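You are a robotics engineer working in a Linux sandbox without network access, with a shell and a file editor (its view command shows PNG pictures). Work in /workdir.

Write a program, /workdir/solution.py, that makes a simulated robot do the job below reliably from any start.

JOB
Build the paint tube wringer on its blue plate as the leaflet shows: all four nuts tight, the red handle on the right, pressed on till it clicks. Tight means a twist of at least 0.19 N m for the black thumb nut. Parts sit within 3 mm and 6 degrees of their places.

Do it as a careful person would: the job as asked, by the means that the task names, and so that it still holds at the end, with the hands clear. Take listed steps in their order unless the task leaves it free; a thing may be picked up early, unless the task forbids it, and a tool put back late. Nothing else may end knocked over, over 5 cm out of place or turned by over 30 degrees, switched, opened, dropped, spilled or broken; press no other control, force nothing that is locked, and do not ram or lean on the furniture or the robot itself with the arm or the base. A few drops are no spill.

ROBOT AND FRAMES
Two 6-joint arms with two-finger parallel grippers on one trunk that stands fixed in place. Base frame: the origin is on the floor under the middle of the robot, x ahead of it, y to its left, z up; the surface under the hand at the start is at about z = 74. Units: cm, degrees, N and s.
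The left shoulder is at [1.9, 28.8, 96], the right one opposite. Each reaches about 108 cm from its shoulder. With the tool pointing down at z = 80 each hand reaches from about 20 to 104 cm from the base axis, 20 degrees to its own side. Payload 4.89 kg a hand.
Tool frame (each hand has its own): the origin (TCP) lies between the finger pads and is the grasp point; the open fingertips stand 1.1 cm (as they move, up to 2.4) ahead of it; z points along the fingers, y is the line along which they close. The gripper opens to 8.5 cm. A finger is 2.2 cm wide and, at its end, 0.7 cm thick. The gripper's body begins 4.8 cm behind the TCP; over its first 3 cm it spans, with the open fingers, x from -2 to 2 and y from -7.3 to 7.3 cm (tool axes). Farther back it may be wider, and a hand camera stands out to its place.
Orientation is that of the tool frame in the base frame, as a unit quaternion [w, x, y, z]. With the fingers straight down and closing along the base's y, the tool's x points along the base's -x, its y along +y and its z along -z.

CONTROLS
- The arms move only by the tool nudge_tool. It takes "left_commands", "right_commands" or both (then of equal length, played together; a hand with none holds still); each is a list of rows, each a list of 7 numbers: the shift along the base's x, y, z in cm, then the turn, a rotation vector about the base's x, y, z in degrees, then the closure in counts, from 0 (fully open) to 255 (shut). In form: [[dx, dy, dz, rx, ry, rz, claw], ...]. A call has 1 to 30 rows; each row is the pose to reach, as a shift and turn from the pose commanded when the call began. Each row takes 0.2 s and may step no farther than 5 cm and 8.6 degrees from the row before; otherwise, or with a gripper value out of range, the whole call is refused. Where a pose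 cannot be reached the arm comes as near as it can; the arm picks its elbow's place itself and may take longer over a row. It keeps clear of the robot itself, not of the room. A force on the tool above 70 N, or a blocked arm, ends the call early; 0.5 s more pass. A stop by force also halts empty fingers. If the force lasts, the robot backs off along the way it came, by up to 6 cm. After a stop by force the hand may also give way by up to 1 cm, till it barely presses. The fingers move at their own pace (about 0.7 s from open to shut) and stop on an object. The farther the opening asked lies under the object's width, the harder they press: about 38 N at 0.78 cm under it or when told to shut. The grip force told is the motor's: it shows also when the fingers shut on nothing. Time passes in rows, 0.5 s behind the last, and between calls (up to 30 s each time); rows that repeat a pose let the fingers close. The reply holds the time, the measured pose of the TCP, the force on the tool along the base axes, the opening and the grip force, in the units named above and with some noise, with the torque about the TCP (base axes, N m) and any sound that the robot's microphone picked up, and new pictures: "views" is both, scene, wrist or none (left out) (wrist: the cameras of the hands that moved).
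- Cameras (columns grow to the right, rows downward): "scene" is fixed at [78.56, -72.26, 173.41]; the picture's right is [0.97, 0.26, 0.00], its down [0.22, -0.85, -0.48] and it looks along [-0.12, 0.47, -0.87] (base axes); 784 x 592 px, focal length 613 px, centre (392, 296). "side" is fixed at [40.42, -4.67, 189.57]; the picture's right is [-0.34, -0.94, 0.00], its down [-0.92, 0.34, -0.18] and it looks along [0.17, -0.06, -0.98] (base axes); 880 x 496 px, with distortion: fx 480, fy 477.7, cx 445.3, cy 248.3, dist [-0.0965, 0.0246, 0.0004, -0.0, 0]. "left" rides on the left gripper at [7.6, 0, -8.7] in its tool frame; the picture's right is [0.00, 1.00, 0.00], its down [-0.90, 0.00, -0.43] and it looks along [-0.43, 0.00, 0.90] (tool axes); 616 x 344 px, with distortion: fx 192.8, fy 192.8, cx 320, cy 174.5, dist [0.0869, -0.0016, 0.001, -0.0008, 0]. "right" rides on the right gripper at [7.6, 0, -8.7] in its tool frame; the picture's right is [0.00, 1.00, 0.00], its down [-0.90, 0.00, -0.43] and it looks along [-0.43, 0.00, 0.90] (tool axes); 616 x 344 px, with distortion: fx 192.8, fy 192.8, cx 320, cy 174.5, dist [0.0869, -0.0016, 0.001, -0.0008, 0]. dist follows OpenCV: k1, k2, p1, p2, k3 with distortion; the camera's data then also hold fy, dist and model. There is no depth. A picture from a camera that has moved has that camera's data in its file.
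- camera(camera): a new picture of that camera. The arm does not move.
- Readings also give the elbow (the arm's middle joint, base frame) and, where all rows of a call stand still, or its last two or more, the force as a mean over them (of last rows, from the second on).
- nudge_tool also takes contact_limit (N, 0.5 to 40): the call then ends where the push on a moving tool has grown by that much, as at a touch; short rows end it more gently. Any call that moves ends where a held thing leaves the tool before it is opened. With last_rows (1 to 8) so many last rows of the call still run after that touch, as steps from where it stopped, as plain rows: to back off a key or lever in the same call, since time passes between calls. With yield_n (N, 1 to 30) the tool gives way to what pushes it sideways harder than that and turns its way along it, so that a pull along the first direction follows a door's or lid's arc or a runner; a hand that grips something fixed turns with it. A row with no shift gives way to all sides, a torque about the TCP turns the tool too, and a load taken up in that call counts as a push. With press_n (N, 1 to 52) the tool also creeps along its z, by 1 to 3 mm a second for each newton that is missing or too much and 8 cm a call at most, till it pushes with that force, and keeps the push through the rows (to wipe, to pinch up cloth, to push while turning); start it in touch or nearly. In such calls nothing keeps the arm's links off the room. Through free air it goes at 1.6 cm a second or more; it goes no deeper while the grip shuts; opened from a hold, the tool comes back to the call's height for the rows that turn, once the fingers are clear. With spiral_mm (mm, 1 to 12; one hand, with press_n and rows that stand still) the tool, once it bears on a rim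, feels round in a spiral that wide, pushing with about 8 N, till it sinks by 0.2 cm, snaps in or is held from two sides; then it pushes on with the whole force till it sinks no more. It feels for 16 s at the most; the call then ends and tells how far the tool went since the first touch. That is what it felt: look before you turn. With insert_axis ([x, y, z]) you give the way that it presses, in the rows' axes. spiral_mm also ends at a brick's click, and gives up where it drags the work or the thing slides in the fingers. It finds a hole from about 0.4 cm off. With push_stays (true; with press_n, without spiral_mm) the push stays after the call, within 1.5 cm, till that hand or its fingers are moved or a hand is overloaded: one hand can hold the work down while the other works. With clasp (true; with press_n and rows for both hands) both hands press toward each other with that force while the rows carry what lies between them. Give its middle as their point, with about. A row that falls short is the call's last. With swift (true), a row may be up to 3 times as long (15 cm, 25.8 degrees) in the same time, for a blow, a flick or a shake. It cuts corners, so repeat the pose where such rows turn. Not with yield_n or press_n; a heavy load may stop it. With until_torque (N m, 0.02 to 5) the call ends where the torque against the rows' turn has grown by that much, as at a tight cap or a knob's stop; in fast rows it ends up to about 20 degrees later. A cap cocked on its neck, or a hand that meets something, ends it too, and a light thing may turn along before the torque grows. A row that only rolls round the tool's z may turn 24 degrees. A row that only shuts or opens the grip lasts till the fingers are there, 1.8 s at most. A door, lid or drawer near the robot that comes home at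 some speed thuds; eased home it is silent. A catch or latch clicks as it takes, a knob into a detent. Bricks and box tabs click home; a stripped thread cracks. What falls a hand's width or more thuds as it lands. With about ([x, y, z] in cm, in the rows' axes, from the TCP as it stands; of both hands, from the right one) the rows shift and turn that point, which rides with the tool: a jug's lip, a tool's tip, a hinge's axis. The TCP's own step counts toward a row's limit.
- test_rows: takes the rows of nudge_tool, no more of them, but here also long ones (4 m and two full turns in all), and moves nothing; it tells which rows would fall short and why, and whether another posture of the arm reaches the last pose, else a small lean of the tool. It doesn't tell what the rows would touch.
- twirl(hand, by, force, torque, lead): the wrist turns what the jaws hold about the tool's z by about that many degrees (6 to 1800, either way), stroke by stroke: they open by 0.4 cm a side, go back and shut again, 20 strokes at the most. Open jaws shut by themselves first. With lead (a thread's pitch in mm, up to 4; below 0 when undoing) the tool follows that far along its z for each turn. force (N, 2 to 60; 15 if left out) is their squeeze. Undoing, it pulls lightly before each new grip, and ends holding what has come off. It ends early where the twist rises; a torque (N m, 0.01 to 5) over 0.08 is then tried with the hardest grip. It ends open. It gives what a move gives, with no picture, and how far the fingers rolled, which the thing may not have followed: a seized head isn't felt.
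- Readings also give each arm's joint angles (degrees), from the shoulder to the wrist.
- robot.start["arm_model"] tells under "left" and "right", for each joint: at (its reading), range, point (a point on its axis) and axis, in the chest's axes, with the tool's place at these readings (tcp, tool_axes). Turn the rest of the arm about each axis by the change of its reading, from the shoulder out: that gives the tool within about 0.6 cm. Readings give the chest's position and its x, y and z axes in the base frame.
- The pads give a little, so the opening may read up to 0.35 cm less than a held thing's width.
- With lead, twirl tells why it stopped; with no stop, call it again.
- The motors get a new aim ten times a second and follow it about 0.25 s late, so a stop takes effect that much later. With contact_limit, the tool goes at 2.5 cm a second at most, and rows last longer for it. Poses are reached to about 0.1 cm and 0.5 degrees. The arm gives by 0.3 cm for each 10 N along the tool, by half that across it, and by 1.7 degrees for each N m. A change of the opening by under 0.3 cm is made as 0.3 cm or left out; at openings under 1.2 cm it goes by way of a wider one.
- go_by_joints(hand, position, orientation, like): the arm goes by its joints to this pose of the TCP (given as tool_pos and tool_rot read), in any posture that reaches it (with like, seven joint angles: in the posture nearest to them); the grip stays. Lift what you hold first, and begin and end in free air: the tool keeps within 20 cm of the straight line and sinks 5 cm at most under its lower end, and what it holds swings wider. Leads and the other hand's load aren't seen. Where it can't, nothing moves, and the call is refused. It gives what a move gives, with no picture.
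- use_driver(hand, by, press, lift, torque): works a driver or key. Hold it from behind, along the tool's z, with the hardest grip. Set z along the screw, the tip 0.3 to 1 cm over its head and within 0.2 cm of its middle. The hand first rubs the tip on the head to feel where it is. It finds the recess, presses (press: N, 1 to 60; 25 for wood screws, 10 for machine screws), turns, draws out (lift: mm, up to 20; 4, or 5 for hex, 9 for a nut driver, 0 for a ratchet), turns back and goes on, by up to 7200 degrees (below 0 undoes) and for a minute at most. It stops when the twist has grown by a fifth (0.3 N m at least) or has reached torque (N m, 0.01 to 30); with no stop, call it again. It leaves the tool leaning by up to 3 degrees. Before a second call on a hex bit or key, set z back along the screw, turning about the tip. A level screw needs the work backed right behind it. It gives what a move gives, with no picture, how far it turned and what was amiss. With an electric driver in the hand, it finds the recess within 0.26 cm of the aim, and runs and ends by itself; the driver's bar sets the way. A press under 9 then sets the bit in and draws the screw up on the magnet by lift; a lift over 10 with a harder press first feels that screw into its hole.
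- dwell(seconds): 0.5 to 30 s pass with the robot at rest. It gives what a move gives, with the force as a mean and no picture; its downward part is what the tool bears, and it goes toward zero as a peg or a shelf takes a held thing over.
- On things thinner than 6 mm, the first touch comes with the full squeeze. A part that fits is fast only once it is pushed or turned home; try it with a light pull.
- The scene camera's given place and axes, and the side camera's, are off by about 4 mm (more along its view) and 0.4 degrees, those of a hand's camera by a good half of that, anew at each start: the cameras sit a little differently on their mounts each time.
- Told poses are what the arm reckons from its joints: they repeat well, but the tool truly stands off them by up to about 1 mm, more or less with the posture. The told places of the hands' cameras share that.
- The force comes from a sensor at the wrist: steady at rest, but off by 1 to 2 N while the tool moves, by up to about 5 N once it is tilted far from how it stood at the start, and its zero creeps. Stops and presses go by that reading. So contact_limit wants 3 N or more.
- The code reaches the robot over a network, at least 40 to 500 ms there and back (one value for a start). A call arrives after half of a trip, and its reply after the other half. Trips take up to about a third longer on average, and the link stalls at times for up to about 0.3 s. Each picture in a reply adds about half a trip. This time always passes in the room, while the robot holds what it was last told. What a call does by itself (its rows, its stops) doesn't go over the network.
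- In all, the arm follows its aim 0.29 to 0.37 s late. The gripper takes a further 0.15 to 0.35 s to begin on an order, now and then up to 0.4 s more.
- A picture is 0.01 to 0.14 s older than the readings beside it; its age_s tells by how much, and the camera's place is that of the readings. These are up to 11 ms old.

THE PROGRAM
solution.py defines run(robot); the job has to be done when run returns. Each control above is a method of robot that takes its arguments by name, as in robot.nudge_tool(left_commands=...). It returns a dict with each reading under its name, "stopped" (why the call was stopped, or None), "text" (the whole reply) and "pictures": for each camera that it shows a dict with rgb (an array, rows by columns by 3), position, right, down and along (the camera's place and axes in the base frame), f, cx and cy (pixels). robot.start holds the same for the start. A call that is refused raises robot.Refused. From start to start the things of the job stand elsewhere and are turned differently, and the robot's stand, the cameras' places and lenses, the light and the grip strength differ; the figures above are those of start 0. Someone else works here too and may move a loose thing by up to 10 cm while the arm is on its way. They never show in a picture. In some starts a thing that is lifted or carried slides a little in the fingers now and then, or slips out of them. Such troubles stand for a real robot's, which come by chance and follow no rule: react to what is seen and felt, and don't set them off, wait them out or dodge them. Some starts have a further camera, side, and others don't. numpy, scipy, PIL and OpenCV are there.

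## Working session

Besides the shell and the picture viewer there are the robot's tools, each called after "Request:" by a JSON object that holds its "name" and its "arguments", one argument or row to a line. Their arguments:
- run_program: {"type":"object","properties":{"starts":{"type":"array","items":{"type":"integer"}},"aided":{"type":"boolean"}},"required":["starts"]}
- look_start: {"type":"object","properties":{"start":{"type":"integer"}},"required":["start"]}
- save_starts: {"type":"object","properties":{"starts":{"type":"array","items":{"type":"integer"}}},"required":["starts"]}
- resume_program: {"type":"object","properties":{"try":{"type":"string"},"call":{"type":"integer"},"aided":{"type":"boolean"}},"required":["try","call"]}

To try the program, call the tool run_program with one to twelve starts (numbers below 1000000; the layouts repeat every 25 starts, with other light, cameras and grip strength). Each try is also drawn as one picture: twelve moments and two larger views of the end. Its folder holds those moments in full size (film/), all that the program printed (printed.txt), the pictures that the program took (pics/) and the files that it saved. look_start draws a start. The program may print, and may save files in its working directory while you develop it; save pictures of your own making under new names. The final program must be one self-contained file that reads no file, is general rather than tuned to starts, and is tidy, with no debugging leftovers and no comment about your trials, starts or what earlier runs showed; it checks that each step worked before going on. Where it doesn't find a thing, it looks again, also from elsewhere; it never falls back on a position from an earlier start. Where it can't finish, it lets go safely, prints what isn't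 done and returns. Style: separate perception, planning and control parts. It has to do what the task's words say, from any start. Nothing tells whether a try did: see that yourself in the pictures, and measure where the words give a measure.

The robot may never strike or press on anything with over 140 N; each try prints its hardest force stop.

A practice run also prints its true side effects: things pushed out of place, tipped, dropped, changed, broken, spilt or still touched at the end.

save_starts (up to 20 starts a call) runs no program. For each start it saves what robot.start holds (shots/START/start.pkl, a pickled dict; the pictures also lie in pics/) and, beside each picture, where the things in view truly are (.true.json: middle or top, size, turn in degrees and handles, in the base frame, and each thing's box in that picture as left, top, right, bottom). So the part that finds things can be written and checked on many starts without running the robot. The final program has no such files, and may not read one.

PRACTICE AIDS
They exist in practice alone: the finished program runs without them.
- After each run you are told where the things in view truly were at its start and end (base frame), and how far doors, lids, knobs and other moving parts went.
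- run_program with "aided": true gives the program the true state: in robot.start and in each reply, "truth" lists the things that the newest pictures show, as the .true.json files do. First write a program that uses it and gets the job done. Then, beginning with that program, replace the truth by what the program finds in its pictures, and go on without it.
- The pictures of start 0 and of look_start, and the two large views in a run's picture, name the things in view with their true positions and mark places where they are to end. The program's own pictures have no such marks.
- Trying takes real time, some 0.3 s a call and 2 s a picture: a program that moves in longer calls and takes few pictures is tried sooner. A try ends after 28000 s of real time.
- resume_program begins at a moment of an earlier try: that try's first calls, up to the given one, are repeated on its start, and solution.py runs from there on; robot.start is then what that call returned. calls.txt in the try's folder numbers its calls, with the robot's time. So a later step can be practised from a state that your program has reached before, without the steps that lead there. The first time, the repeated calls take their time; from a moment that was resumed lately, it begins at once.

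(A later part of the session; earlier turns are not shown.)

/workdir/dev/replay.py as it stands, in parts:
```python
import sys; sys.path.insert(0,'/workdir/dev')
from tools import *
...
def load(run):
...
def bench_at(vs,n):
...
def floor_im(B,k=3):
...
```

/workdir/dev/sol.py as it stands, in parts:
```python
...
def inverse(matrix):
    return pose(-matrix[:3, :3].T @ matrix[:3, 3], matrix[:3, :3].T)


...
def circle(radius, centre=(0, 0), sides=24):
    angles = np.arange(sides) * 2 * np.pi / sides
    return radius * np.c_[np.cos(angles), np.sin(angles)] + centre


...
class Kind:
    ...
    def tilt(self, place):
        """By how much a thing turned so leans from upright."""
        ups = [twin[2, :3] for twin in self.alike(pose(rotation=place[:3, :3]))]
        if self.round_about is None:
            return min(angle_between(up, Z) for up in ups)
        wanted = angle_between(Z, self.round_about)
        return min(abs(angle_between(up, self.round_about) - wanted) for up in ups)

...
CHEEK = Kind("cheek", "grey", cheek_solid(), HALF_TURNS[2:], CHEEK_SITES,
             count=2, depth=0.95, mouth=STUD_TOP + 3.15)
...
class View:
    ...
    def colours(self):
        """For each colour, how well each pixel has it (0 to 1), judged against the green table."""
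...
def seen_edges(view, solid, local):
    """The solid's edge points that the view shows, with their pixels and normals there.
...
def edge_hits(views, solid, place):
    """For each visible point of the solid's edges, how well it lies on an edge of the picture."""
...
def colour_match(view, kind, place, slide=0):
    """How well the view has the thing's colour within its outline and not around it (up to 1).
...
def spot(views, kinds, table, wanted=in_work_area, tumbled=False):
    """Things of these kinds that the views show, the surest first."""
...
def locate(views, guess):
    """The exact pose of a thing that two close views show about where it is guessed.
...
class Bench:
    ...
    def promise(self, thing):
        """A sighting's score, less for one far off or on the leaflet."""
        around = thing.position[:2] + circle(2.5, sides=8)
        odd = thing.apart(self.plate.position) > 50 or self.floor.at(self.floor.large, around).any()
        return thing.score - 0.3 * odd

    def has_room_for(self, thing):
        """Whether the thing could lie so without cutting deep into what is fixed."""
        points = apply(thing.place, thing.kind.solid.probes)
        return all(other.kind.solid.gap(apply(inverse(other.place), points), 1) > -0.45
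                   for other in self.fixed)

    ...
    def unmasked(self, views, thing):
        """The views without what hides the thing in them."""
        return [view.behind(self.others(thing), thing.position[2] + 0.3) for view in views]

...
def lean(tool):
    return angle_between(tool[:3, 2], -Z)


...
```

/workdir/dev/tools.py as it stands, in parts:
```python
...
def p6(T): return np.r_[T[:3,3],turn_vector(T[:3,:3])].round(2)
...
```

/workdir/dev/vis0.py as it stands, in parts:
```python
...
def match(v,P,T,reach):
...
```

```bash
cd /workdir; cp dev/solution_027.py solution.py; grep -v "^#" runs/028_start139/trace.txt | cut -c1-150 | head -150
```

```text
   = calibrate [[  7.43   0.38  -8.8  -19.86 -19.94  88.14], [72.46 -8.99 73.98 -0.    0.   -0.03]] cpu0.2
   = calibrate [[  7.39   0.38  -8.8  -19.81 -19.86  88.2 ], [ 72.47  -8.99  73.95   0.     0.   179.93]] cpu0.2
   = touch_plate np.float64(74.7865971410449) cpu0.0
   = calibrate [[  7.43   0.39  -8.8  -19.86 -19.95  88.13], [72.46 -8.99 73.99 -0.    0.   -0.03]] cpu0.2
   = calibrate [[  7.44   0.07  -8.3  -19.82 -20.07  88.27], [72.47 -9.02 73.99 -0.    0.   -0.05]] cpu0.1
   = take_stock 
      plate [72.46 -8.99 73.99 -0.    0.   -0.03] tilt0 sc0.62 ev689 
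      board [ 66.96 -34.42  74.04   0.     0.     0.03] tilt0 sc0.72 ev265 
      cradle [ 78.96 -32.18  73.99   0.    -0.     2.15] tilt0 sc1.00 ev0 
      red bar [ 66.96 -31.26  76.12   0.     0.    -0.1 ] tilt0 sc0.88 ev354 TRUE-[ 0.04 -0.04 -0.02] tilt 0
      red bar [ 66.94 -26.46  76.15  -0.     0.    -0.01] tilt0 sc0.87 ev339 TRUE-[ 0.06 -0.04 -0.05] tilt 0
      thumb nut [ 48.79 -26.08  74.69  -0.    -0.   -13.47] tilt0 sc0.85 ev141 TRUE-[ 0.01 -0.12 -0.09] tilt 0
      red handle [ 90.61 -37.76  75.69  -0.     0.   -28.49] tilt0 sc0.82 ev404 
      white block [52.28 -8.39 74.77 -0.   -0.   50.94] tilt0 sc0.80 ev304 TRUE-[ 0.02 -0.01 -0.07] tilt 0
      white block [ 59.77 -10.66  74.71  -0.    -0.   150.95] tilt0 sc0.80 ev299 TRUE-[ 0.03 -0.04 -0.01] tilt 0
      thumb nut [ 54.81 -41.73  74.61   0.    -0.     0.45] tilt0 sc0.77 ev115 TRUE-[-0.01 -0.07 -0.01] tilt 0
      silver roller [ 76.24 -32.36  76.67   0.    -0.     2.15] tilt0 sc0.77 ev238 TRUE-[-0.04 -0.04  0.03] tilt 90
      thumb nut [ 69.72 -42.49  75.5   -0.     0.     5.75] tilt0 sc0.74 ev116 TRUE-[ 0.08 -0.01 -0.1 ] tilt 0
      thumb nut [ 67.17 -34.57  75.45  -0.     0.    11.33] tilt0 sc0.73 ev116 TRUE-[ 0.03 -0.03 -0.05] tilt 0
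      black spacer [ 83.73  -1.73  75.25  -0.    -0.   104.11] tilt0 sc0.73 ev305 TRUE-[ 0.07  0.03 -0.05] tilt 0
      black spacer [ 66.86  28.28  75.17  -0.    -0.   153.32] tilt0 sc0.69 ev303 TRUE-[-0.06  0.02  0.03] tilt 0
      bronze block [72.17  7.08 74.82 -0.    0.   43.17] tilt0 sc0.68 ev313 TRUE-[ 0.03  0.02 -0.12] tilt 0
      bronze block [61.12 -2.93 74.78  0.   -0.   44.8 ] tilt0 sc0.66 ev307 TRUE-[-0.02 -0.07 -0.08] tilt 0
      cheek [69.31 16.94 77.07 -0.   -0.   16.4 ] tilt0 sc0.65 ev281 TRUE-[-0.01  0.06  0.03] tilt 0
      gold roller [ 81.68 -32.01  76.64  -0.    -0.     3.82] tilt0 sc0.64 ev150 TRUE-[ 0.12 -0.89  0.06] tilt 90
      cheek [ 92.47  20.95  77.17   0.    -0.   137.63] tilt0 sc0.63 ev270 TRUE-[ 0.03  0.05 -0.07] tilt 0 cpu33.8
   = locate cheek [  69.24   17.02   77.13    0.     -0.   -163.05] tilt0 sc0.69 ev244 TRUE-[ 0.06 -0.02 -0.03] tilt 0 cpu4.3
   = grasp_for_seat [Grasp([  0.     0.     2.04 127.28 127.28   0.  ] w7.6 o8.5 seat1), [  69.24   17.02   79.17  144.65 -107.13    0.  ]] cpu0.2
   = seen_again cheek [  69.22   17.04   77.13    0.     -0.   -163.23] tilt0 sc0.68 ev0 TRUE-[ 0.08 -0.04 -0.03] tilt 0 cpu0.0
   = in_fingers cheek d[0. 0. 0.] r[ 0.02 -0.17  0.06] hits0.62 TRUE-[-0.   -0.04 -0.02] tilt 0 cpu0.0
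   = seat_pose [  73.47   -3.68   80.02  127.13 -127.2     0.25] cpu0.0
   = in_fingers cheek d[-0.01  0.    0.01] r[ 0.05 -0.22  0.12] hits0.78 TRUE-[-0.04 -0.04 -0.01] tilt 0 cpu0.0
   = in_fingers cheek d[-0.01  0.   -0.34] r[ 0.06 -0.19  0.11] hits0.78 TRUE-[-0.04 -0.05 -0.01] tilt 0 cpu0.0
   = in_fingers cheek d[-0.03 -0.   -0.08] r[ 0.03 -0.41  0.17] hits0.60 TRUE-[-0.04 -0.06  0.6 ] tilt 0 cpu0.0
   = in_fingers cheek d[-0.05 -0.    0.02] r[ 0.21 -3.81  0.23] hits0.57 TRUE-[-0.05 -0.09  1.04] tilt 0 cpu0.0
   = slide np.float64(0.0006838575470316777) cpu0.0
   = seat_pose [  73.47   -3.68   80.02  127.13 -127.2     0.25] cpu0.0
   = lower_into load-seat [ 0.04  0.05 -0.01] cpu0.1
   = shown cheek [73.47 -3.69 77.94 -0.    0.   -0.03] tilt0 sc0.68 ev87 TRUE-[ 0.03 -0.01 -0.04] tilt 0
   = sees_in_place True cpu0.0
   = locate cheek [ 92.6   21.02  77.28  -1.15  -0.39 137.49] tilt1 sc0.54 ev66 TRUE-[-0.1  -0.02 -0.18] tilt 0 cpu8.3
   = search  cpu3.1
   = search 
      cheek [  75.11  -33.15   75.78 -130.57  123.91   -0.  ] tilt180 sc0.49 ev77 TRUE-[-1.61 29.45  2.12] tilt 0 cpu39.2
   = locate cheek [  75.69  -33.35   74.8   131.12 -123.32   -0.  ] tilt180 sc0.00 ev0 TRUE-[-2.19 29.65  3.1 ] tilt 0 cpu4.1
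   = search 
      cheek [  67.56  -13.06   77.22  127.03 -127.53   -0.  ] tilt180 sc0.46 ev-12 TRUE-[5.94 9.36 0.68] tilt 0 cpu9.5
   = locate cheek [  67.36  -12.88   77.15 -127.12  127.44   -0.  ] tilt180 sc0.00 ev-0 TRUE-[6.14 9.18 0.75] tilt 0 cpu3.9
   = search 
      cheek [  70.39   -2.19   77.21   -0.04 -180.      0.  ] tilt180 sc0.49 ev2 TRUE-[ 3.11 -1.51  0.69] tilt 0 cpu21.2
   = locate cheek [70.54 -1.27 77.21  0.   -0.   91.69] tilt0 sc0.00 ev-0 TRUE-[ 2.96 -2.43  0.69] tilt 0 cpu3.9
   = search 
      cheek [  77.91  -11.63   83.07  126.74 -127.81   -0.  ] tilt180 sc0.42 ev-31 TRUE-[-4.41  7.93 -5.17] tilt 0 cpu16.8
   = locate cheek [  77.75  -11.02   83.01 -126.11  128.44   -0.  ] tilt180 sc0.07 ev-14 TRUE-[-4.25  7.32 -5.11] tilt 0 cpu4.2
   = search 
      cheek [  74.67  -28.05   80.15 -131.88  122.5    -0.  ] tilt180 sc0.53 ev-15 TRUE-[-1.17 24.35 -2.25] tilt 0 cpu16.2
   = locate cheek [ 74.86 -30.21  77.33  53.39 -70.41  95.51] tilt76 sc0.40 ev27 TRUE-[-1.36 26.51  0.57] tilt 0 cpu7.7
   = search 
      cheek [  76.56  -32.13   78.46  131.69 -122.71   -0.  ] tilt180 sc0.43 ev57 TRUE-[-3.06 28.43 -0.56] tilt 0 cpu13.7
   = locate cheek [ 76.91 -32.74  78.25 -74.66 -61.53 -54.79] tilt92 sc0.48 ev73 TRUE-[-3.41 29.04 -0.35] tilt 0 cpu8.2
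   = search 
      cheek [ 68.86 -14.46  78.84  68.71  70.16  70.16] tilt90 sc0.35 ev-51 TRUE-[ 4.64 10.76 -0.94] tilt 0 cpu29.8
   = search 
      cheek [ 68.86 -14.46  78.84  68.71  70.16  70.16] tilt90 sc0.35 ev-51 TRUE-[ 4.64 10.76 -0.94] tilt 0 cpu9.3
   = locate cheek [ 68.79 -13.95  79.    77.2   62.36  79.24] tilt89 sc0.24 ev-32 TRUE-[ 4.71 10.25 -1.1 ] tilt 0 cpu4.2
   = search 
      cheek [ 87.22 -28.3   76.98 177.58 -29.42   0.  ] tilt180 sc0.49 ev-17 TRUE-[-13.72  24.6    0.92] tilt 0 cpu16.8
   = locate cheek [  88.74  -29.74   78.2  -154.56   22.52   50.73] tilt141 sc0.23 ev-49 TRUE-[-15.24  26.04  -0.3 ] tilt 0 cpu4.0
   = search 
      cheek [  77.    -32.37   75.58  131.25 -123.18    0.  ] tilt180 sc0.39 ev-41 TRUE-[-3.5  28.67  2.32] tilt 0 cpu7.1
   = locate cheek [  76.72  -32.26   75.18 -140.71  112.25    0.  ] tilt180 sc0.00 ev0 TRUE-[-3.22 28.56  2.72] tilt 0 cpu3.7
   = search 
      cheek [  85.64   -6.41   77.86 -126.77  127.78   -0.  ] tilt180 sc0.40 ev-34 TRUE-[-12.14   2.71   0.04] tilt 0 cpu8.9
   = locate cheek [  85.69   -6.44   77.51  133.94 -120.25   -0.  ] tilt180 sc0.00 ev-0 TRUE-[-12.19   2.74   0.39] tilt 0 cpu3.9
   = search 
      cheek [ 73.46  -3.71  77.94  -0.82 180.    -0.  ] tilt180 sc0.64 ev166 TRUE-[ 0.04  0.01 -0.04] tilt 0 cpu9.4
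   = locate cheek [  73.49   -3.72   77.95    0.12 -180.     -0.  ] tilt180 sc0.00 ev0 TRUE-[ 0.01  0.02 -0.05] tilt 0 cpu4.1
   = search 
      cheek [ 40.66 -19.37  77.11  -0.3  180.     0.  ] tilt180 sc0.39 ev-58 TRUE-[32.84 15.67  0.79] tilt 0 cpu14.9
   = locate cheek [ 40.11 -19.65  76.91   2.41  -4.19 119.92] tilt4 sc0.00 ev-0 TRUE-[33.39 15.95  0.99] tilt 0 cpu4.4
   = search 
      cheek [73.25 -4.5  80.98 90.   -0.55 -0.55] tilt90 sc0.42 ev-17 TRUE-[ 0.25  0.8  -3.08] tilt 0 cpu30.6
   = search 
      cheek [73.25 -4.5  80.98 90.   -0.55 -0.55] tilt90 sc0.42 ev-17 TRUE-[ 0.25  0.8  -3.08] tilt 0 cpu2.6
   = locate cheek [73.48 -3.69 77.97  0.    0.    0.33] tilt0 sc0.66 ev205 TRUE-[ 0.02 -0.01 -0.07] tilt 0 cpu7.9
   = grasp_for_seat None cpu0.1
   = grasp_to_shift None cpu7.0
   = grasp_to_shift None cpu5.9
   = locate black spacer [  83.73   -1.74   75.28  141.11 -111.75    0.  ] tilt0 sc0.77 ev231 TRUE-[ 0.07  0.04 -0.08] tilt 0 cpu4.1
   = set_down_pose [  63.      7.     77.71  127.28 -127.28   -0.  ] cpu0.0
   = grasp_to_shift [Grasp([  0.     0.     2.47 180.    -0.     0.  ] w2.4 o3.6 seat0), [  83.73   -1.74   77.75  141.11 -111.75    0.  ]] cpu0.3
   = seen_again black spacer [  83.72   -1.69   75.27  140.97 -111.92    0.  ] tilt0 sc0.80 ev0 TRUE-[ 0.08 -0.01 -0.07] tilt 0 cpu0.0
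   = in_fingers black spacer d[-0.04 -0.    0.13] r[-0.02 -0.25 -0.01] hits0.83 TRUE-[ 0.1  -0.05  0.14] tilt 0 cpu0.0
   = set_down_pose [  63.      7.05   77.7   127.2  -127.2     0.18] cpu0.0
   = locate cheek [73.49 -3.7  77.97 -0.   -0.   -0.24] tilt0 sc0.00 ev0 TRUE-[ 0.01  0.   -0.07] tilt 0 cpu3.9
   = search 
      cheek [ 41.91 -19.06  77.73  -0.43 180.    -0.  ] tilt180 sc0.40 ev-58 TRUE-[31.59 15.36  0.17] tilt 0 cpu14.9
   = locate cheek [ 42.39 -19.19  77.66 156.09 -81.46   1.69] tilt176 sc0.00 ev-0 TRUE-[31.11 15.49  0.24] tilt 0 cpu4.0
   = search 
      cheek [  68.78  -26.97   77.69  125.11 -129.41   -0.  ] tilt180 sc0.41 ev-10 TRUE-[ 4.72 23.27  0.21] tilt 0 cpu2.3
   = locate cheek [  67.9   -26.6    77.08 -153.44    4.02  -90.17] tilt119 sc0.10 ev1 TRUE-[ 5.6  22.9   0.82] tilt 0 cpu3.9
   = search 
      cheek [  71.34  -17.6    78.67   -0.02 -180.      0.  ] tilt180 sc0.51 ev3 TRUE-[ 2.16 13.9  -0.77] tilt 0 cpu10.8
   = locate cheek [  72.13  -17.36   78.23 -141.01    2.08 -100.48] tilt109 sc0.15 ev-15 TRUE-[ 1.37 13.66 -0.33] tilt 0 cpu3.7
   = search 
      cheek [  75.55  -30.55   75.41 -131.27  123.16   -0.  ] tilt180 sc0.49 ev48 TRUE-[-2.05 26.85  2.49] tilt 0 cpu17.1
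   = locate cheek [  75.71  -30.7    74.46  131.06 -123.38   -0.  ] tilt180 sc0.00 ev0 TRUE-[-2.21 27.    3.44] tilt 0 cpu3.5
   = search 
      cheek [ 87.72   2.39  76.92 -75.68 163.32  -0.  ] tilt180 sc0.44 ev-32 TRUE-[-14.22  -6.09   0.98] tilt 0 cpu9.7
   = locate cheek [ 87.91   3.83  77.5    0.    -0.   156.6 ] tilt0 sc0.00 ev-0 TRUE-[-14.41  -7.53   0.4 ] tilt 0 cpu3.5
   = search 
      cheek [ 68.2   -8.6   77.86 -69.29  69.26 -69.26] tilt90 sc0.40 ev-42 TRUE-[5.3  4.9  0.04] tilt 0 cpu36.7
   = search 
      cheek [ 68.2   -8.6   77.86 -69.29  69.26 -69.26] tilt90 sc0.40 ev-42 TRUE-[5.3  4.9  0.04] tilt 0 cpu11.1
   = locate cheek [ 69.52  -8.47  75.99 -69.27  69.31 -69.31] tilt90 sc0.42 ev-7 TRUE-[3.98 4.77 1.91] tilt 0 cpu7.3
   = search 
      cheek [  73.5   -28.42   77.49 -139.94  113.22   -0.  ] tilt180 sc0.47 ev-3 TRUE-[-0.   24.72  0.41] tilt 0 cpu22.5
   = locate cheek [ 73.72 -29.8   78.11 129.96 102.95 -13.95] tilt163 sc0.00 ev-0 TRUE-[-0.22 26.1  -0.21] tilt 0 cpu4.0
   = search 
      cheek [  67.13  -19.08   81.54 -127.12  127.44   -0.  ] tilt180 sc0.32 ev-62 TRUE-[ 6.37 15.38 -3.64] tilt 0 cpu11.9
   = locate cheek [  67.6   -18.61   82.29  120.32 -133.88   -0.  ] tilt180 sc0.00 ev-0 TRUE-[ 5.9  14.91 -4.39] tilt 0 cpu4.1
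   = search 
      cheek [ 72.83  -7.56  82.05  -0.     0.   148.78] tilt0 sc0.35 ev-9 TRUE-[ 0.67  3.86 -4.15] tilt 0 cpu14.6
   = locate cheek [ 72.43  -7.64  82.28   0.    -0.   142.57] tilt0 sc0.15 ev-26 TRUE-[ 1.07  3.94 -4.38] tilt 0 cpu4.2
   = search 
      cheek [  78.72  -31.28   75.45   -3.82  125.51 -125.51] tilt90 sc0.44 ev22 TRUE-[-5.22 27.58  2.45] tilt 0 cpu16.9
   = locate cheek [  78.71  -31.09   75.11   -2.77  126.01 -126.01] tilt90 sc0.00 ev0 TRUE-[-5.21 27.39  2.79] tilt 0 cpu3.7
   = search 
      cheek [  87.45   -3.08   79.06   47.93 -173.5     0.  ] tilt180 sc0.36 ev-50 TRUE-[-13.95  -0.62  -1.16] tilt 0 cpu10.3
   = locate cheek [ 87.11  -2.61  79.82  -0.     0.   118.55] tilt0 sc0.00 ev-0 TRUE-[-13.61  -1.09  -1.92] tilt 0 cpu3.8
   = search 
      cheek [  74.6   -33.43   76.05 -130.41  124.07   -0.  ] tilt180 sc0.48 ev85 TRUE-[-1.1  29.73  1.85] tilt 0 cpu25.6
   = search 
      cheek [  74.6   -33.43   76.05 -130.41  124.07   -0.  ] tilt180 sc0.48 ev85 TRUE-[-1.1  29.73  1.85] tilt 0 cpu10.4
   = locate cheek [ 74.38 -32.8   76.5  -55.81 -71.95 -76.23] tilt83 sc0.01 ev1 TRUE-[-0.88 29.1   1.4 ] tilt 0 cpu3.7
   = search 
      cheek [ 70.51 -16.59  82.42  90.    -0.01  -0.01] tilt90 sc0.36 ev-19 TRUE-[ 2.99 12.89 -4.52] tilt 0 cpu8.9
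   = locate cheek [ 70.74 -15.23  83.16 -53.44  86.38  86.08] tilt89 sc0.21 ev-13 TRUE-[ 2.76 11.53 -5.26] tilt 0 cpu4.0
   = search 
      cheek [ 87.5  -28.87  76.83  -0.     0.   155.5 ] tilt0 sc0.42 ev-1 TRUE-[-14.    25.17   1.07] tilt 0 cpu17.2
   = locate cheek [ 87.69 -28.96  76.58   0.    -0.   155.06] tilt0 sc0.00 ev-0 TRUE-[-14.19  25.26   1.32] tilt 0 cpu4.8
   = search 
      cheek [ 76.56 -17.13  78.37 -87.17 -26.35  26.35] tilt90 sc0.29 ev-77 TRUE-[-3.06 13.43 -0.47] tilt 0 cpu7.6
   = locate cheek [ 76.53 -15.47  79.03 167.7  -65.4    0.  ] tilt180 sc0.11 ev-19 TRUE-[-3.03 11.77 -1.13] tilt 0 cpu5.1
   = search 
      cheek [  87.57  -27.98   78.62 -177.5    29.88   -0.  ] tilt180 sc0.45 ev-27 TRUE-[-14.07  24.28  -0.72] tilt 0 cpu23.5
   = locate cheek [ 87.61 -28.7   78.26 179.   -18.99  -0.  ] tilt180 sc0.02 ev-6 TRUE-[-14.11  25.    -0.36] tilt 0 cpu4.5
   = search 
      cheek [ 70.77 -19.01  75.12  69.31  69.24  69.24] tilt90 sc0.28 ev-25 TRUE-[ 2.73 15.31  2.78] tilt 0 cpu7.3
   = locate cheek [ 69.59 -18.96  74.84   3.61   2.74  49.05] tilt4 sc0.00 ev-0 TRUE-[ 3.91 15.26  3.06] tilt 0 cpu4.9
```

```bash
cd /workdir; python - <<'E'
import glob,re,collections,numpy as np
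T=collections.defaultdict(list); F=collections.defaultdict(list)
for f in sorted(glob.glob('runs/0[12]*/trace.txt')):
    if int(f[5:8])<18: continue
    for l in open(f):
        m=re.match(r"   = locate (.*?) \[([^\]]*)\] tilt(\d+) sc([\d.]+) ev(\S+) (?:TRUE-\[([^\]]*)\])?",l)
        if m and m[6]:
            e=np.linalg.norm(np.array(m[6].split(),float)[[0,2]] if 'gold' in m[1] else np.array(m[6].split(),float))
            (T if e<0.5 else F)[m[1]].append((float(m[4]),int(m[5]),f[5:8]+'_'+f.split('start')[1].split('/')[0],round(e,1)))
for k in T:
    t=sorted(T[k]); f=sorted(F[k],reverse=True)
    print(k,len(t),'pct',np.percentile([x[0] for x in t],[1,5,25,50]).round(2)); print('   low true',[x[:3] for x in t[:7]]); print('   high false',len(f),f[:7])
E
cd dev; cat > /tmp/v.py <<'E'
import sys; sys.path.insert(0,'/workdir/dev')
from replay import *
vs=load('028_start139'); v=[v for v in vs if 'inspect' in v.tag][2:4]; B=bench_at(vs,v[0].n)
t=[t for t in B.loose if t.kind is CHEEK][0]; u=B.unmasked(v,t)
print([(x.side,x.n,p6(x.tool),lean(x.tool)) for x in v]); 
for place in (t.place,locate(u,t).place):
    print(p6(place),[colour_match(x,CHEEK,place)[0] for x in u],[edge_hits([x],CHEEK.solid,place).mean() for x in u])
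ims=[]
for x in u:
    im=np.ascontiguousarray(x.rgb[...,::-1]); im=cv2.resize(im,None,fx=1.4,fy=1.4)
    g=cv2.resize(cv2.cvtColor((255*x.colours['grey']).astype(np.uint8),cv2.COLOR_GRAY2BGR),None,fx=1.4,fy=1.4)
    for p in seen_edges(x,CHEEK.solid,inverse(x.camera)@place)[1]: cv2.circle(g,tuple((p*1.4).astype(int)),0,(0,0,255))
    ims.append(np.vstack([im,g]))
cv2.imwrite('/tmp/l.png',np.hstack(ims))
E
OMP_NUM_THREADS=1 python /tmp/v.py
```

```text
cheek 251 pct [0.   0.58 0.66 0.7 ]
   low true [(0.0, 0, '018_77'), (0.0, 0, '021_128'), (0.0, 0, '028_139'), (0.0, 0, '028_139'), (0.54, 66, '028_139'), (0.54, 70, '028_139'), (0.55, 73, '028_139')]
   high false 105 [(0.58, 62, '024_134', np.float64(1.0)), (0.48, 73, '028_139', np.float64(29.2)), (0.43, 53, '020_112', np.float64(24.6)), (0.42, -7, '028_139', np.float64(6.5)), (0.4, 42, '028_139', np.float64(26.4)), (0.4, 27, '028_139', np.float64(26.6)), (0.34, -19, '020_112', np.float64(4.8))]
bronze block 186 pct [0.67 0.72 0.75 0.77]
   low true [(0.65, 152, '019_102'), (0.65, 161, '020_115'), (0.67, 164, '020_104'), (0.69, 165, '018_78'), (0.71, 175, '020_115'), (0.71, 194, '020_115'), (0.71, 200, '020_115')]
   high false 15 [(0.8, 227, '020_112', np.float64(9.2)), (0.72, 185, '020_104', np.float64(6.6)), (0.72, 184, '019_102', np.float64(4.7)), (0.72, 177, '018_78', np.float64(7.0)), (0.0, 0, '024_138', np.float64(9.0)), (0.0, 0, '021_128', np.float64(6.8)), (0.0, 0, '021_125', np.float64(6.5))]
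silver roller 73 pct [0.65 0.68 0.71 0.73]
   low true [(0.61, 90, '019_107'), (0.66, 116, '024_134'), (0.67, 89, '018_77'), (0.68, 79, '019_102'), (0.68, 83, '018_77'), (0.68, 88, '021_123'), (0.68, 92, '024_138')]
   high false 5 [(0.61, 78, '024_132', np.float64(0.8)), (0.47, 11, '020_116', np.float64(21.5)), (0.41, 15, '020_110', np.float64(13.8)), (0.28, -23, '020_116', np.float64(19.8)), (0.0, 0, '020_110', np.float64(8.9))]
black spacer 196 pct [0.65 0.68 0.77 0.8 ]
   low true [(0.64, 123, '020_104'), (0.65, 130, '023_104'), (0.65, 132, '020_104'), (0.65, 135, '020_104'), (0.65, 136, '020_104'), (0.67, 139, '020_104'), (0.67, 143, '020_104')]
   high false 11 [(0.47, 15, '023_104', np.float64(26.9)), (0.35, 11, '018_102', np.float64(2.8)), (0.34, -1, '018_102', np.float64(14.2)), (0.2, -15, '023_104', np.float64(10.9)), (0.0, 0, '024_133', np.float64(4.4)), (0.0, 0, '024_129', np.float64(5.9)), (0.0, 0, '020_118', np.float64(4.7))]
gold roller 68 pct [0.6  0.64 0.67 0.68]
   low true [(0.53, 59, '020_118'), (0.63, 92, '021_123'), (0.64, 73, '024_135'), (0.64, 104, '018_82'), (0.65, 88, '018_97'), (0.66, 98, '018_101'), (0.66, 107, '020_115')]
   high false 11 [(0.74, 174, '020_118', np.float64(0.7)), (0.72, 163, '020_112', np.float64(0.6)), (0.72, 152, '020_118', np.float64(0.8)), (0.71, 147, '020_118', np.float64(0.7)), (0.7, 131, '020_118', np.float64(0.7)), (0.7, 130, '020_118', np.float64(0.7)), (0.7, 129, '020_118', np.float64(0.7))]
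white block 168 pct [0.7  0.74 0.78 0.81]
   low true [(0.69, 124, '020_115'), (0.7, 126, '020_115'), (0.7, 158, '019_107'), (0.71, 155, '020_115'), (0.73, 186, '020_111'), (0.74, 160, '021_115'), (0.74, 162, '018_96')]
   high false 9 [(0.79, 238, '019_107', np.float64(24.1)), (0.0, 0, '024_135', np.float64(9.8)), (0.0, 0, '024_129', np.float64(16.1)), (0.0, 0, '021_128', np.float64(18.8)), (0.0, 0, '020_110', np.float64(8.4)), (0.0, 0, '019_97', np.float64(8.1)), (0.0, 0, '019_106', np.float64(6.6))]
red bar 146 pct [0.75 0.79 0.84 0.88]
   low true [(0.68, 51, '024_138'), (0.74, 178, '019_102'), (0.77, 175, '019_103'), (0.78, 156, '018_97'), (0.78, 181, '020_115'), (0.78, 210, '019_105'), (0.79, 154, '018_97')]
   high false 19 [(0.88, 241, '019_105', np.float64(0.6)), (0.85, 236, '018_98', np.float64(11.1)), (0.83, 229, '019_102', np.float64(0.5)), (0.81, 168, '020_115', np.float64(0.6)), (0.77, 42, '024_138', np.float64(1.9)), (0.68, 30, '024_138', np.float64(2.5)), (0.65, 69, '024_138', np.float64(1.1))]
thumb nut 350 pct [0.62 0.7  0.77 0.81]
   low true [(0.55, 34, '019_103'), (0.58, 39, '019_109'), (0.62, 31, '019_103'), (0.62, 51, '019_103'), (0.63, 34, '019_103'), (0.63, 46, '018_98'), (0.64, 22, '019_109')]
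   high false 166 [(0.84, 87, '019_103', np.float64(22.9)), (0.8, 86, '019_82', np.float64(5.3)), (0.79, 79, '020_114', np.float64(6.2)), (0.79, 79, '020_114', np.float64(5.0)), (0.78, 80, '019_103', np.float64(3.2)), (0.76, 69, '018_97', np.float64(17.6)), (0.73, 48, '024_130', np.float64(54.8))]
[('left', 66, array([  92.51,   20.92,   85.16, -143.83,  108.  ,   -0.14]), np.float64(0.1636783422564966)), ('left', 68, array([ 92.5 ,  20.94,  85.22,  21.12, 178.58,  -0.22]), np.float64(0.22440541484960766))]
[ 92.47  20.95  77.17   0.    -0.   137.63] [np.float64(0.6514429001581101), np.float64(0.6425376344794221)] [np.float64(0.15339968774098112), np.float64(0.1788601072199689)]
[ 92.6   21.02  77.28  -1.15  -0.39 137.49] [np.float64(0.7193391899865872), np.float64(0.6446105604226878)] [np.float64(0.50513438226093), np.float64(0.35586814114945425)]
```

View /tmp/l.png

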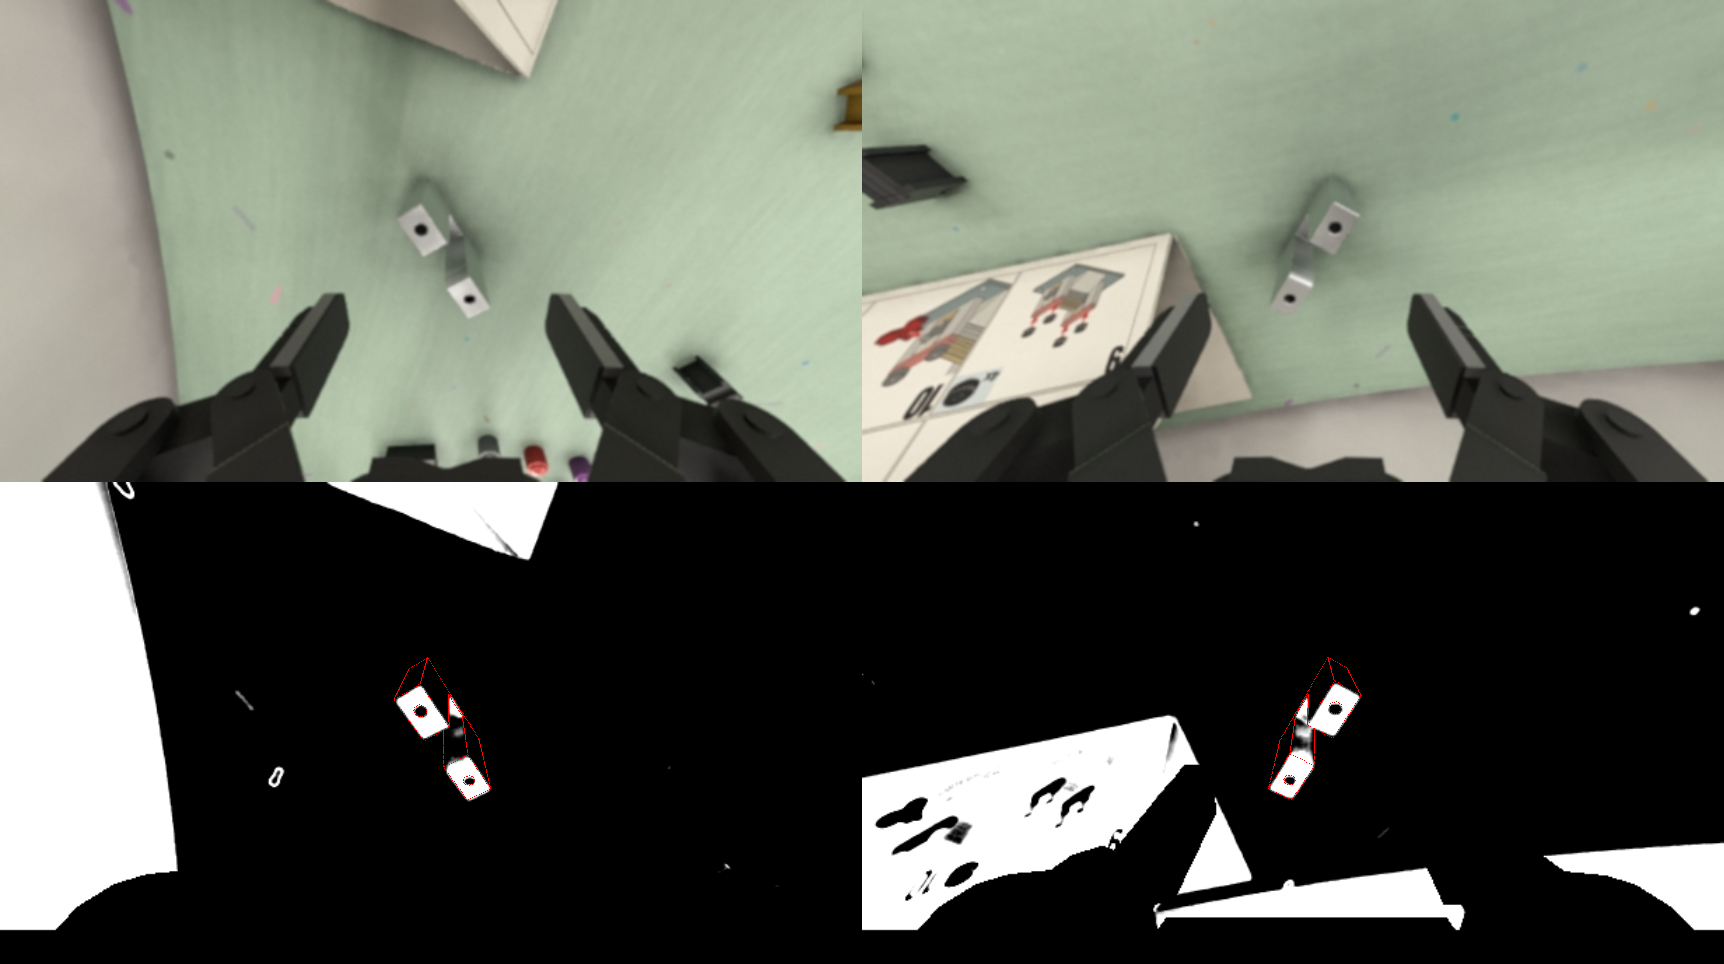

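```bash
cd /workdir/dev; grep -n "92\.[0-9]* *2[01]\.\|Stopped\|TROUBLE" ../runs/028_start139/trace.txt | grep -v "^[0-9]*:#" | cut -c1-150; grep -n "survey>look_from>look" ../runs/028_start139/trace.txt | awk '{print $1}' | cut -d'#' -f2 | tr '\n' ' '; cat > /tmp/v.py <<'E'
import sys; sys.path.insert(0,'/workdir/dev')
from replay import *
vs=load('028_start139'); S=[v for v in vs if 'find>survey' in v.tag]
groups=[]
for v in S:
    if groups and v.n-groups[-1][-1].n<12: groups[-1].append(v)
    else: groups.append([v])
for g in groups[:3]:
    B=bench_at(vs,g[0].n); print([ (v.side[0],v.n) for v in g])
    for t in spot(g,[CHEEK],B.level,tumbled=True)[:8]: print('  ',p6(t.place),'sc%.2f pr%.2f room %d'%(t.score,B.promise(t),B.has_room_for(t)))
cv2.imwrite('/tmp/l.png',np.vstack(floor_im(B,3)))
E
OMP_NUM_THREADS=1 python /tmp/v.py
```

```text
64:      cheek [ 92.47  20.95  77.17   0.    -0.   137.63] tilt0 sc0.63 ev270 TRUE-[ 0.03  0.05 -0.07] tilt 0 cpu33.8
109:   = locate cheek [ 92.6   21.02  77.28  -1.15  -0.39 137.49] tilt1 sc0.54 ev66 TRUE-[-0.1  -0.02 -0.18] tilt 0 cpu8.3
835:      cheek [ 92.52  21.01  77.28  -0.    -0.   137.8 ] tilt0 sc0.64 ev220 TRUE-[-0.02 -0.01 -0.18] tilt 0 cpu4.1
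841:   = locate cheek [ 92.6   20.99  77.29  -1.34  -0.34 137.54] tilt1 sc0.55 ev73 TRUE-[-0.1   0.01 -0.19] tilt 0 cpu10.0
1139:      cheek [ 92.55  21.32  76.94   0.     0.   138.01] tilt0 sc0.69 ev119 TRUE-[-0.05 -0.32  0.16] tilt 0 cpu10.9
1146:   = locate cheek [ 92.62  21.    77.3   -1.89  -0.17 137.54] tilt1 sc0.54 ev70 TRUE-[-0.12 -0.   -0.2 ] tilt 0 cpu10.0
1154:   ! TROUBLE no cheek is to be seen
2 4 6 8 11 13 15 17 19 21 23 25 76 78 80 82 85 87 89 91 93 95 97 99 162 164 166 168 171 173 175 177 179 181 183 185 254 256 258 260 263 265 267 269 271 273 275 277 373 375 377 379 382 384 386 388 390 392 394 396 465 467 469 471 474 476 478 480 482 484 486 488 557 559 561 563 566 568 570 572 574 576 578 580 666 668 670 672 675 677 679 681 683 685 687 689 760 762 764 766 769 771 773 775 777 779 781 783 849 851 853 855 858 860 862 864 866 868 870 872 [('l', 76), ('l', 78), ('l', 80), ('l', 82), ('r', 85), ('r', 87), ('r', 89), ('r', 91), ('r', 93), ('r', 95), ('r', 97), ('r', 99)]
   [73.48 -3.69 77.96  0.   -0.    0.4 ] sc0.66 pr0.66 room 1
   [ 92.45  20.95  77.2   -0.    -0.   137.77] sc0.63 pr0.63 room 1
   [ 69.53  -8.59  75.06 -69.18  69.44 -69.44] sc0.52 pr0.52 room 0
   [  75.11  -33.15   75.78 -130.57  123.91   -0.  ] sc0.49 pr0.49 room 1
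   [ 93.67   6.8   73.83 -69.36  69.16 -69.16] sc0.43 pr0.13 room 1
   [ 94.18 -28.22  73.85 -90.    -0.8    0.8 ] sc0.42 pr0.12 room 1
   [ 98.06 -30.47  79.32  69.77 -68.51 -68.51] sc0.41 pr0.11 room 1
   [ 93.74 -14.5   74.53 -90.     1.06  -1.06] sc0.41 pr0.11 room 1
[('l', 162), ('l', 164), ('l', 166), ('l', 168), ('r', 171), ('r', 173), ('r', 175), ('r', 177), ('r', 179), ('r', 181), ('r', 183), ('r', 185)]
   [73.5  -3.62 77.84  0.    0.    0.47] sc0.68 pr0.68 room 1
   [ 92.61  21.06  77.06  -0.    -0.   137.69] sc0.65 pr0.35 room 1
   [  74.62  -33.41   76.01 -130.9   123.55   -0.  ] sc0.48 pr0.48 room 1
   [  76.08  -32.54   76.2  -131.7   122.7    -0.  ] sc0.45 pr0.45 room 1
   [  70.35  -14.82   74.31    0.06 -127.25 -127.25] sc0.44 pr0.44 room 1
   [93.42  5.53 74.44 64.86 75.76 75.76] sc0.44 pr0.14 room 1
   [ 69.53  -7.88  73.89 -69.42  69.07 -69.07] sc0.41 pr0.41 room 1
   [ 75.22 -14.09  74.02 -69.94 -68.25  68.25] sc0.35 pr0.35 room 1
[('l', 254), ('l', 256), ('l', 258), ('l', 260), ('r', 263), ('r', 265), ('r', 267), ('r', 269), ('r', 271), ('r', 273), ('r', 275), ('r', 277)]
   [73.43 -3.7  77.84  0.    0.    0.13] sc0.64 pr0.64 room 1
   [ 92.59  20.89  76.76  -0.     0.   137.68] sc0.62 pr0.32 room 1
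   [  75.64  -31.19   75.59 -132.14  122.23   -0.  ] sc0.58 pr0.58 room 1
   [ 93.3  -23.73  74.26 -64.15  76.72 -76.72] sc0.40 pr0.10 room 1
   [69.59 -9.36 73.11 69.27 69.3  69.3 ] sc0.40 pr0.40 room 1
   [ 93.79 -10.86  75.16  90.    -0.34  -0.34] sc0.37 pr0.07 room 1
   [ 34.67   4.67  78.69 180.     0.19  -0.  ] sc0.33 pr0.33 room 1
   [  73.21  -29.74   77.72  131.15 -123.29   -0.  ] sc0.33 pr0.33 room 1
```

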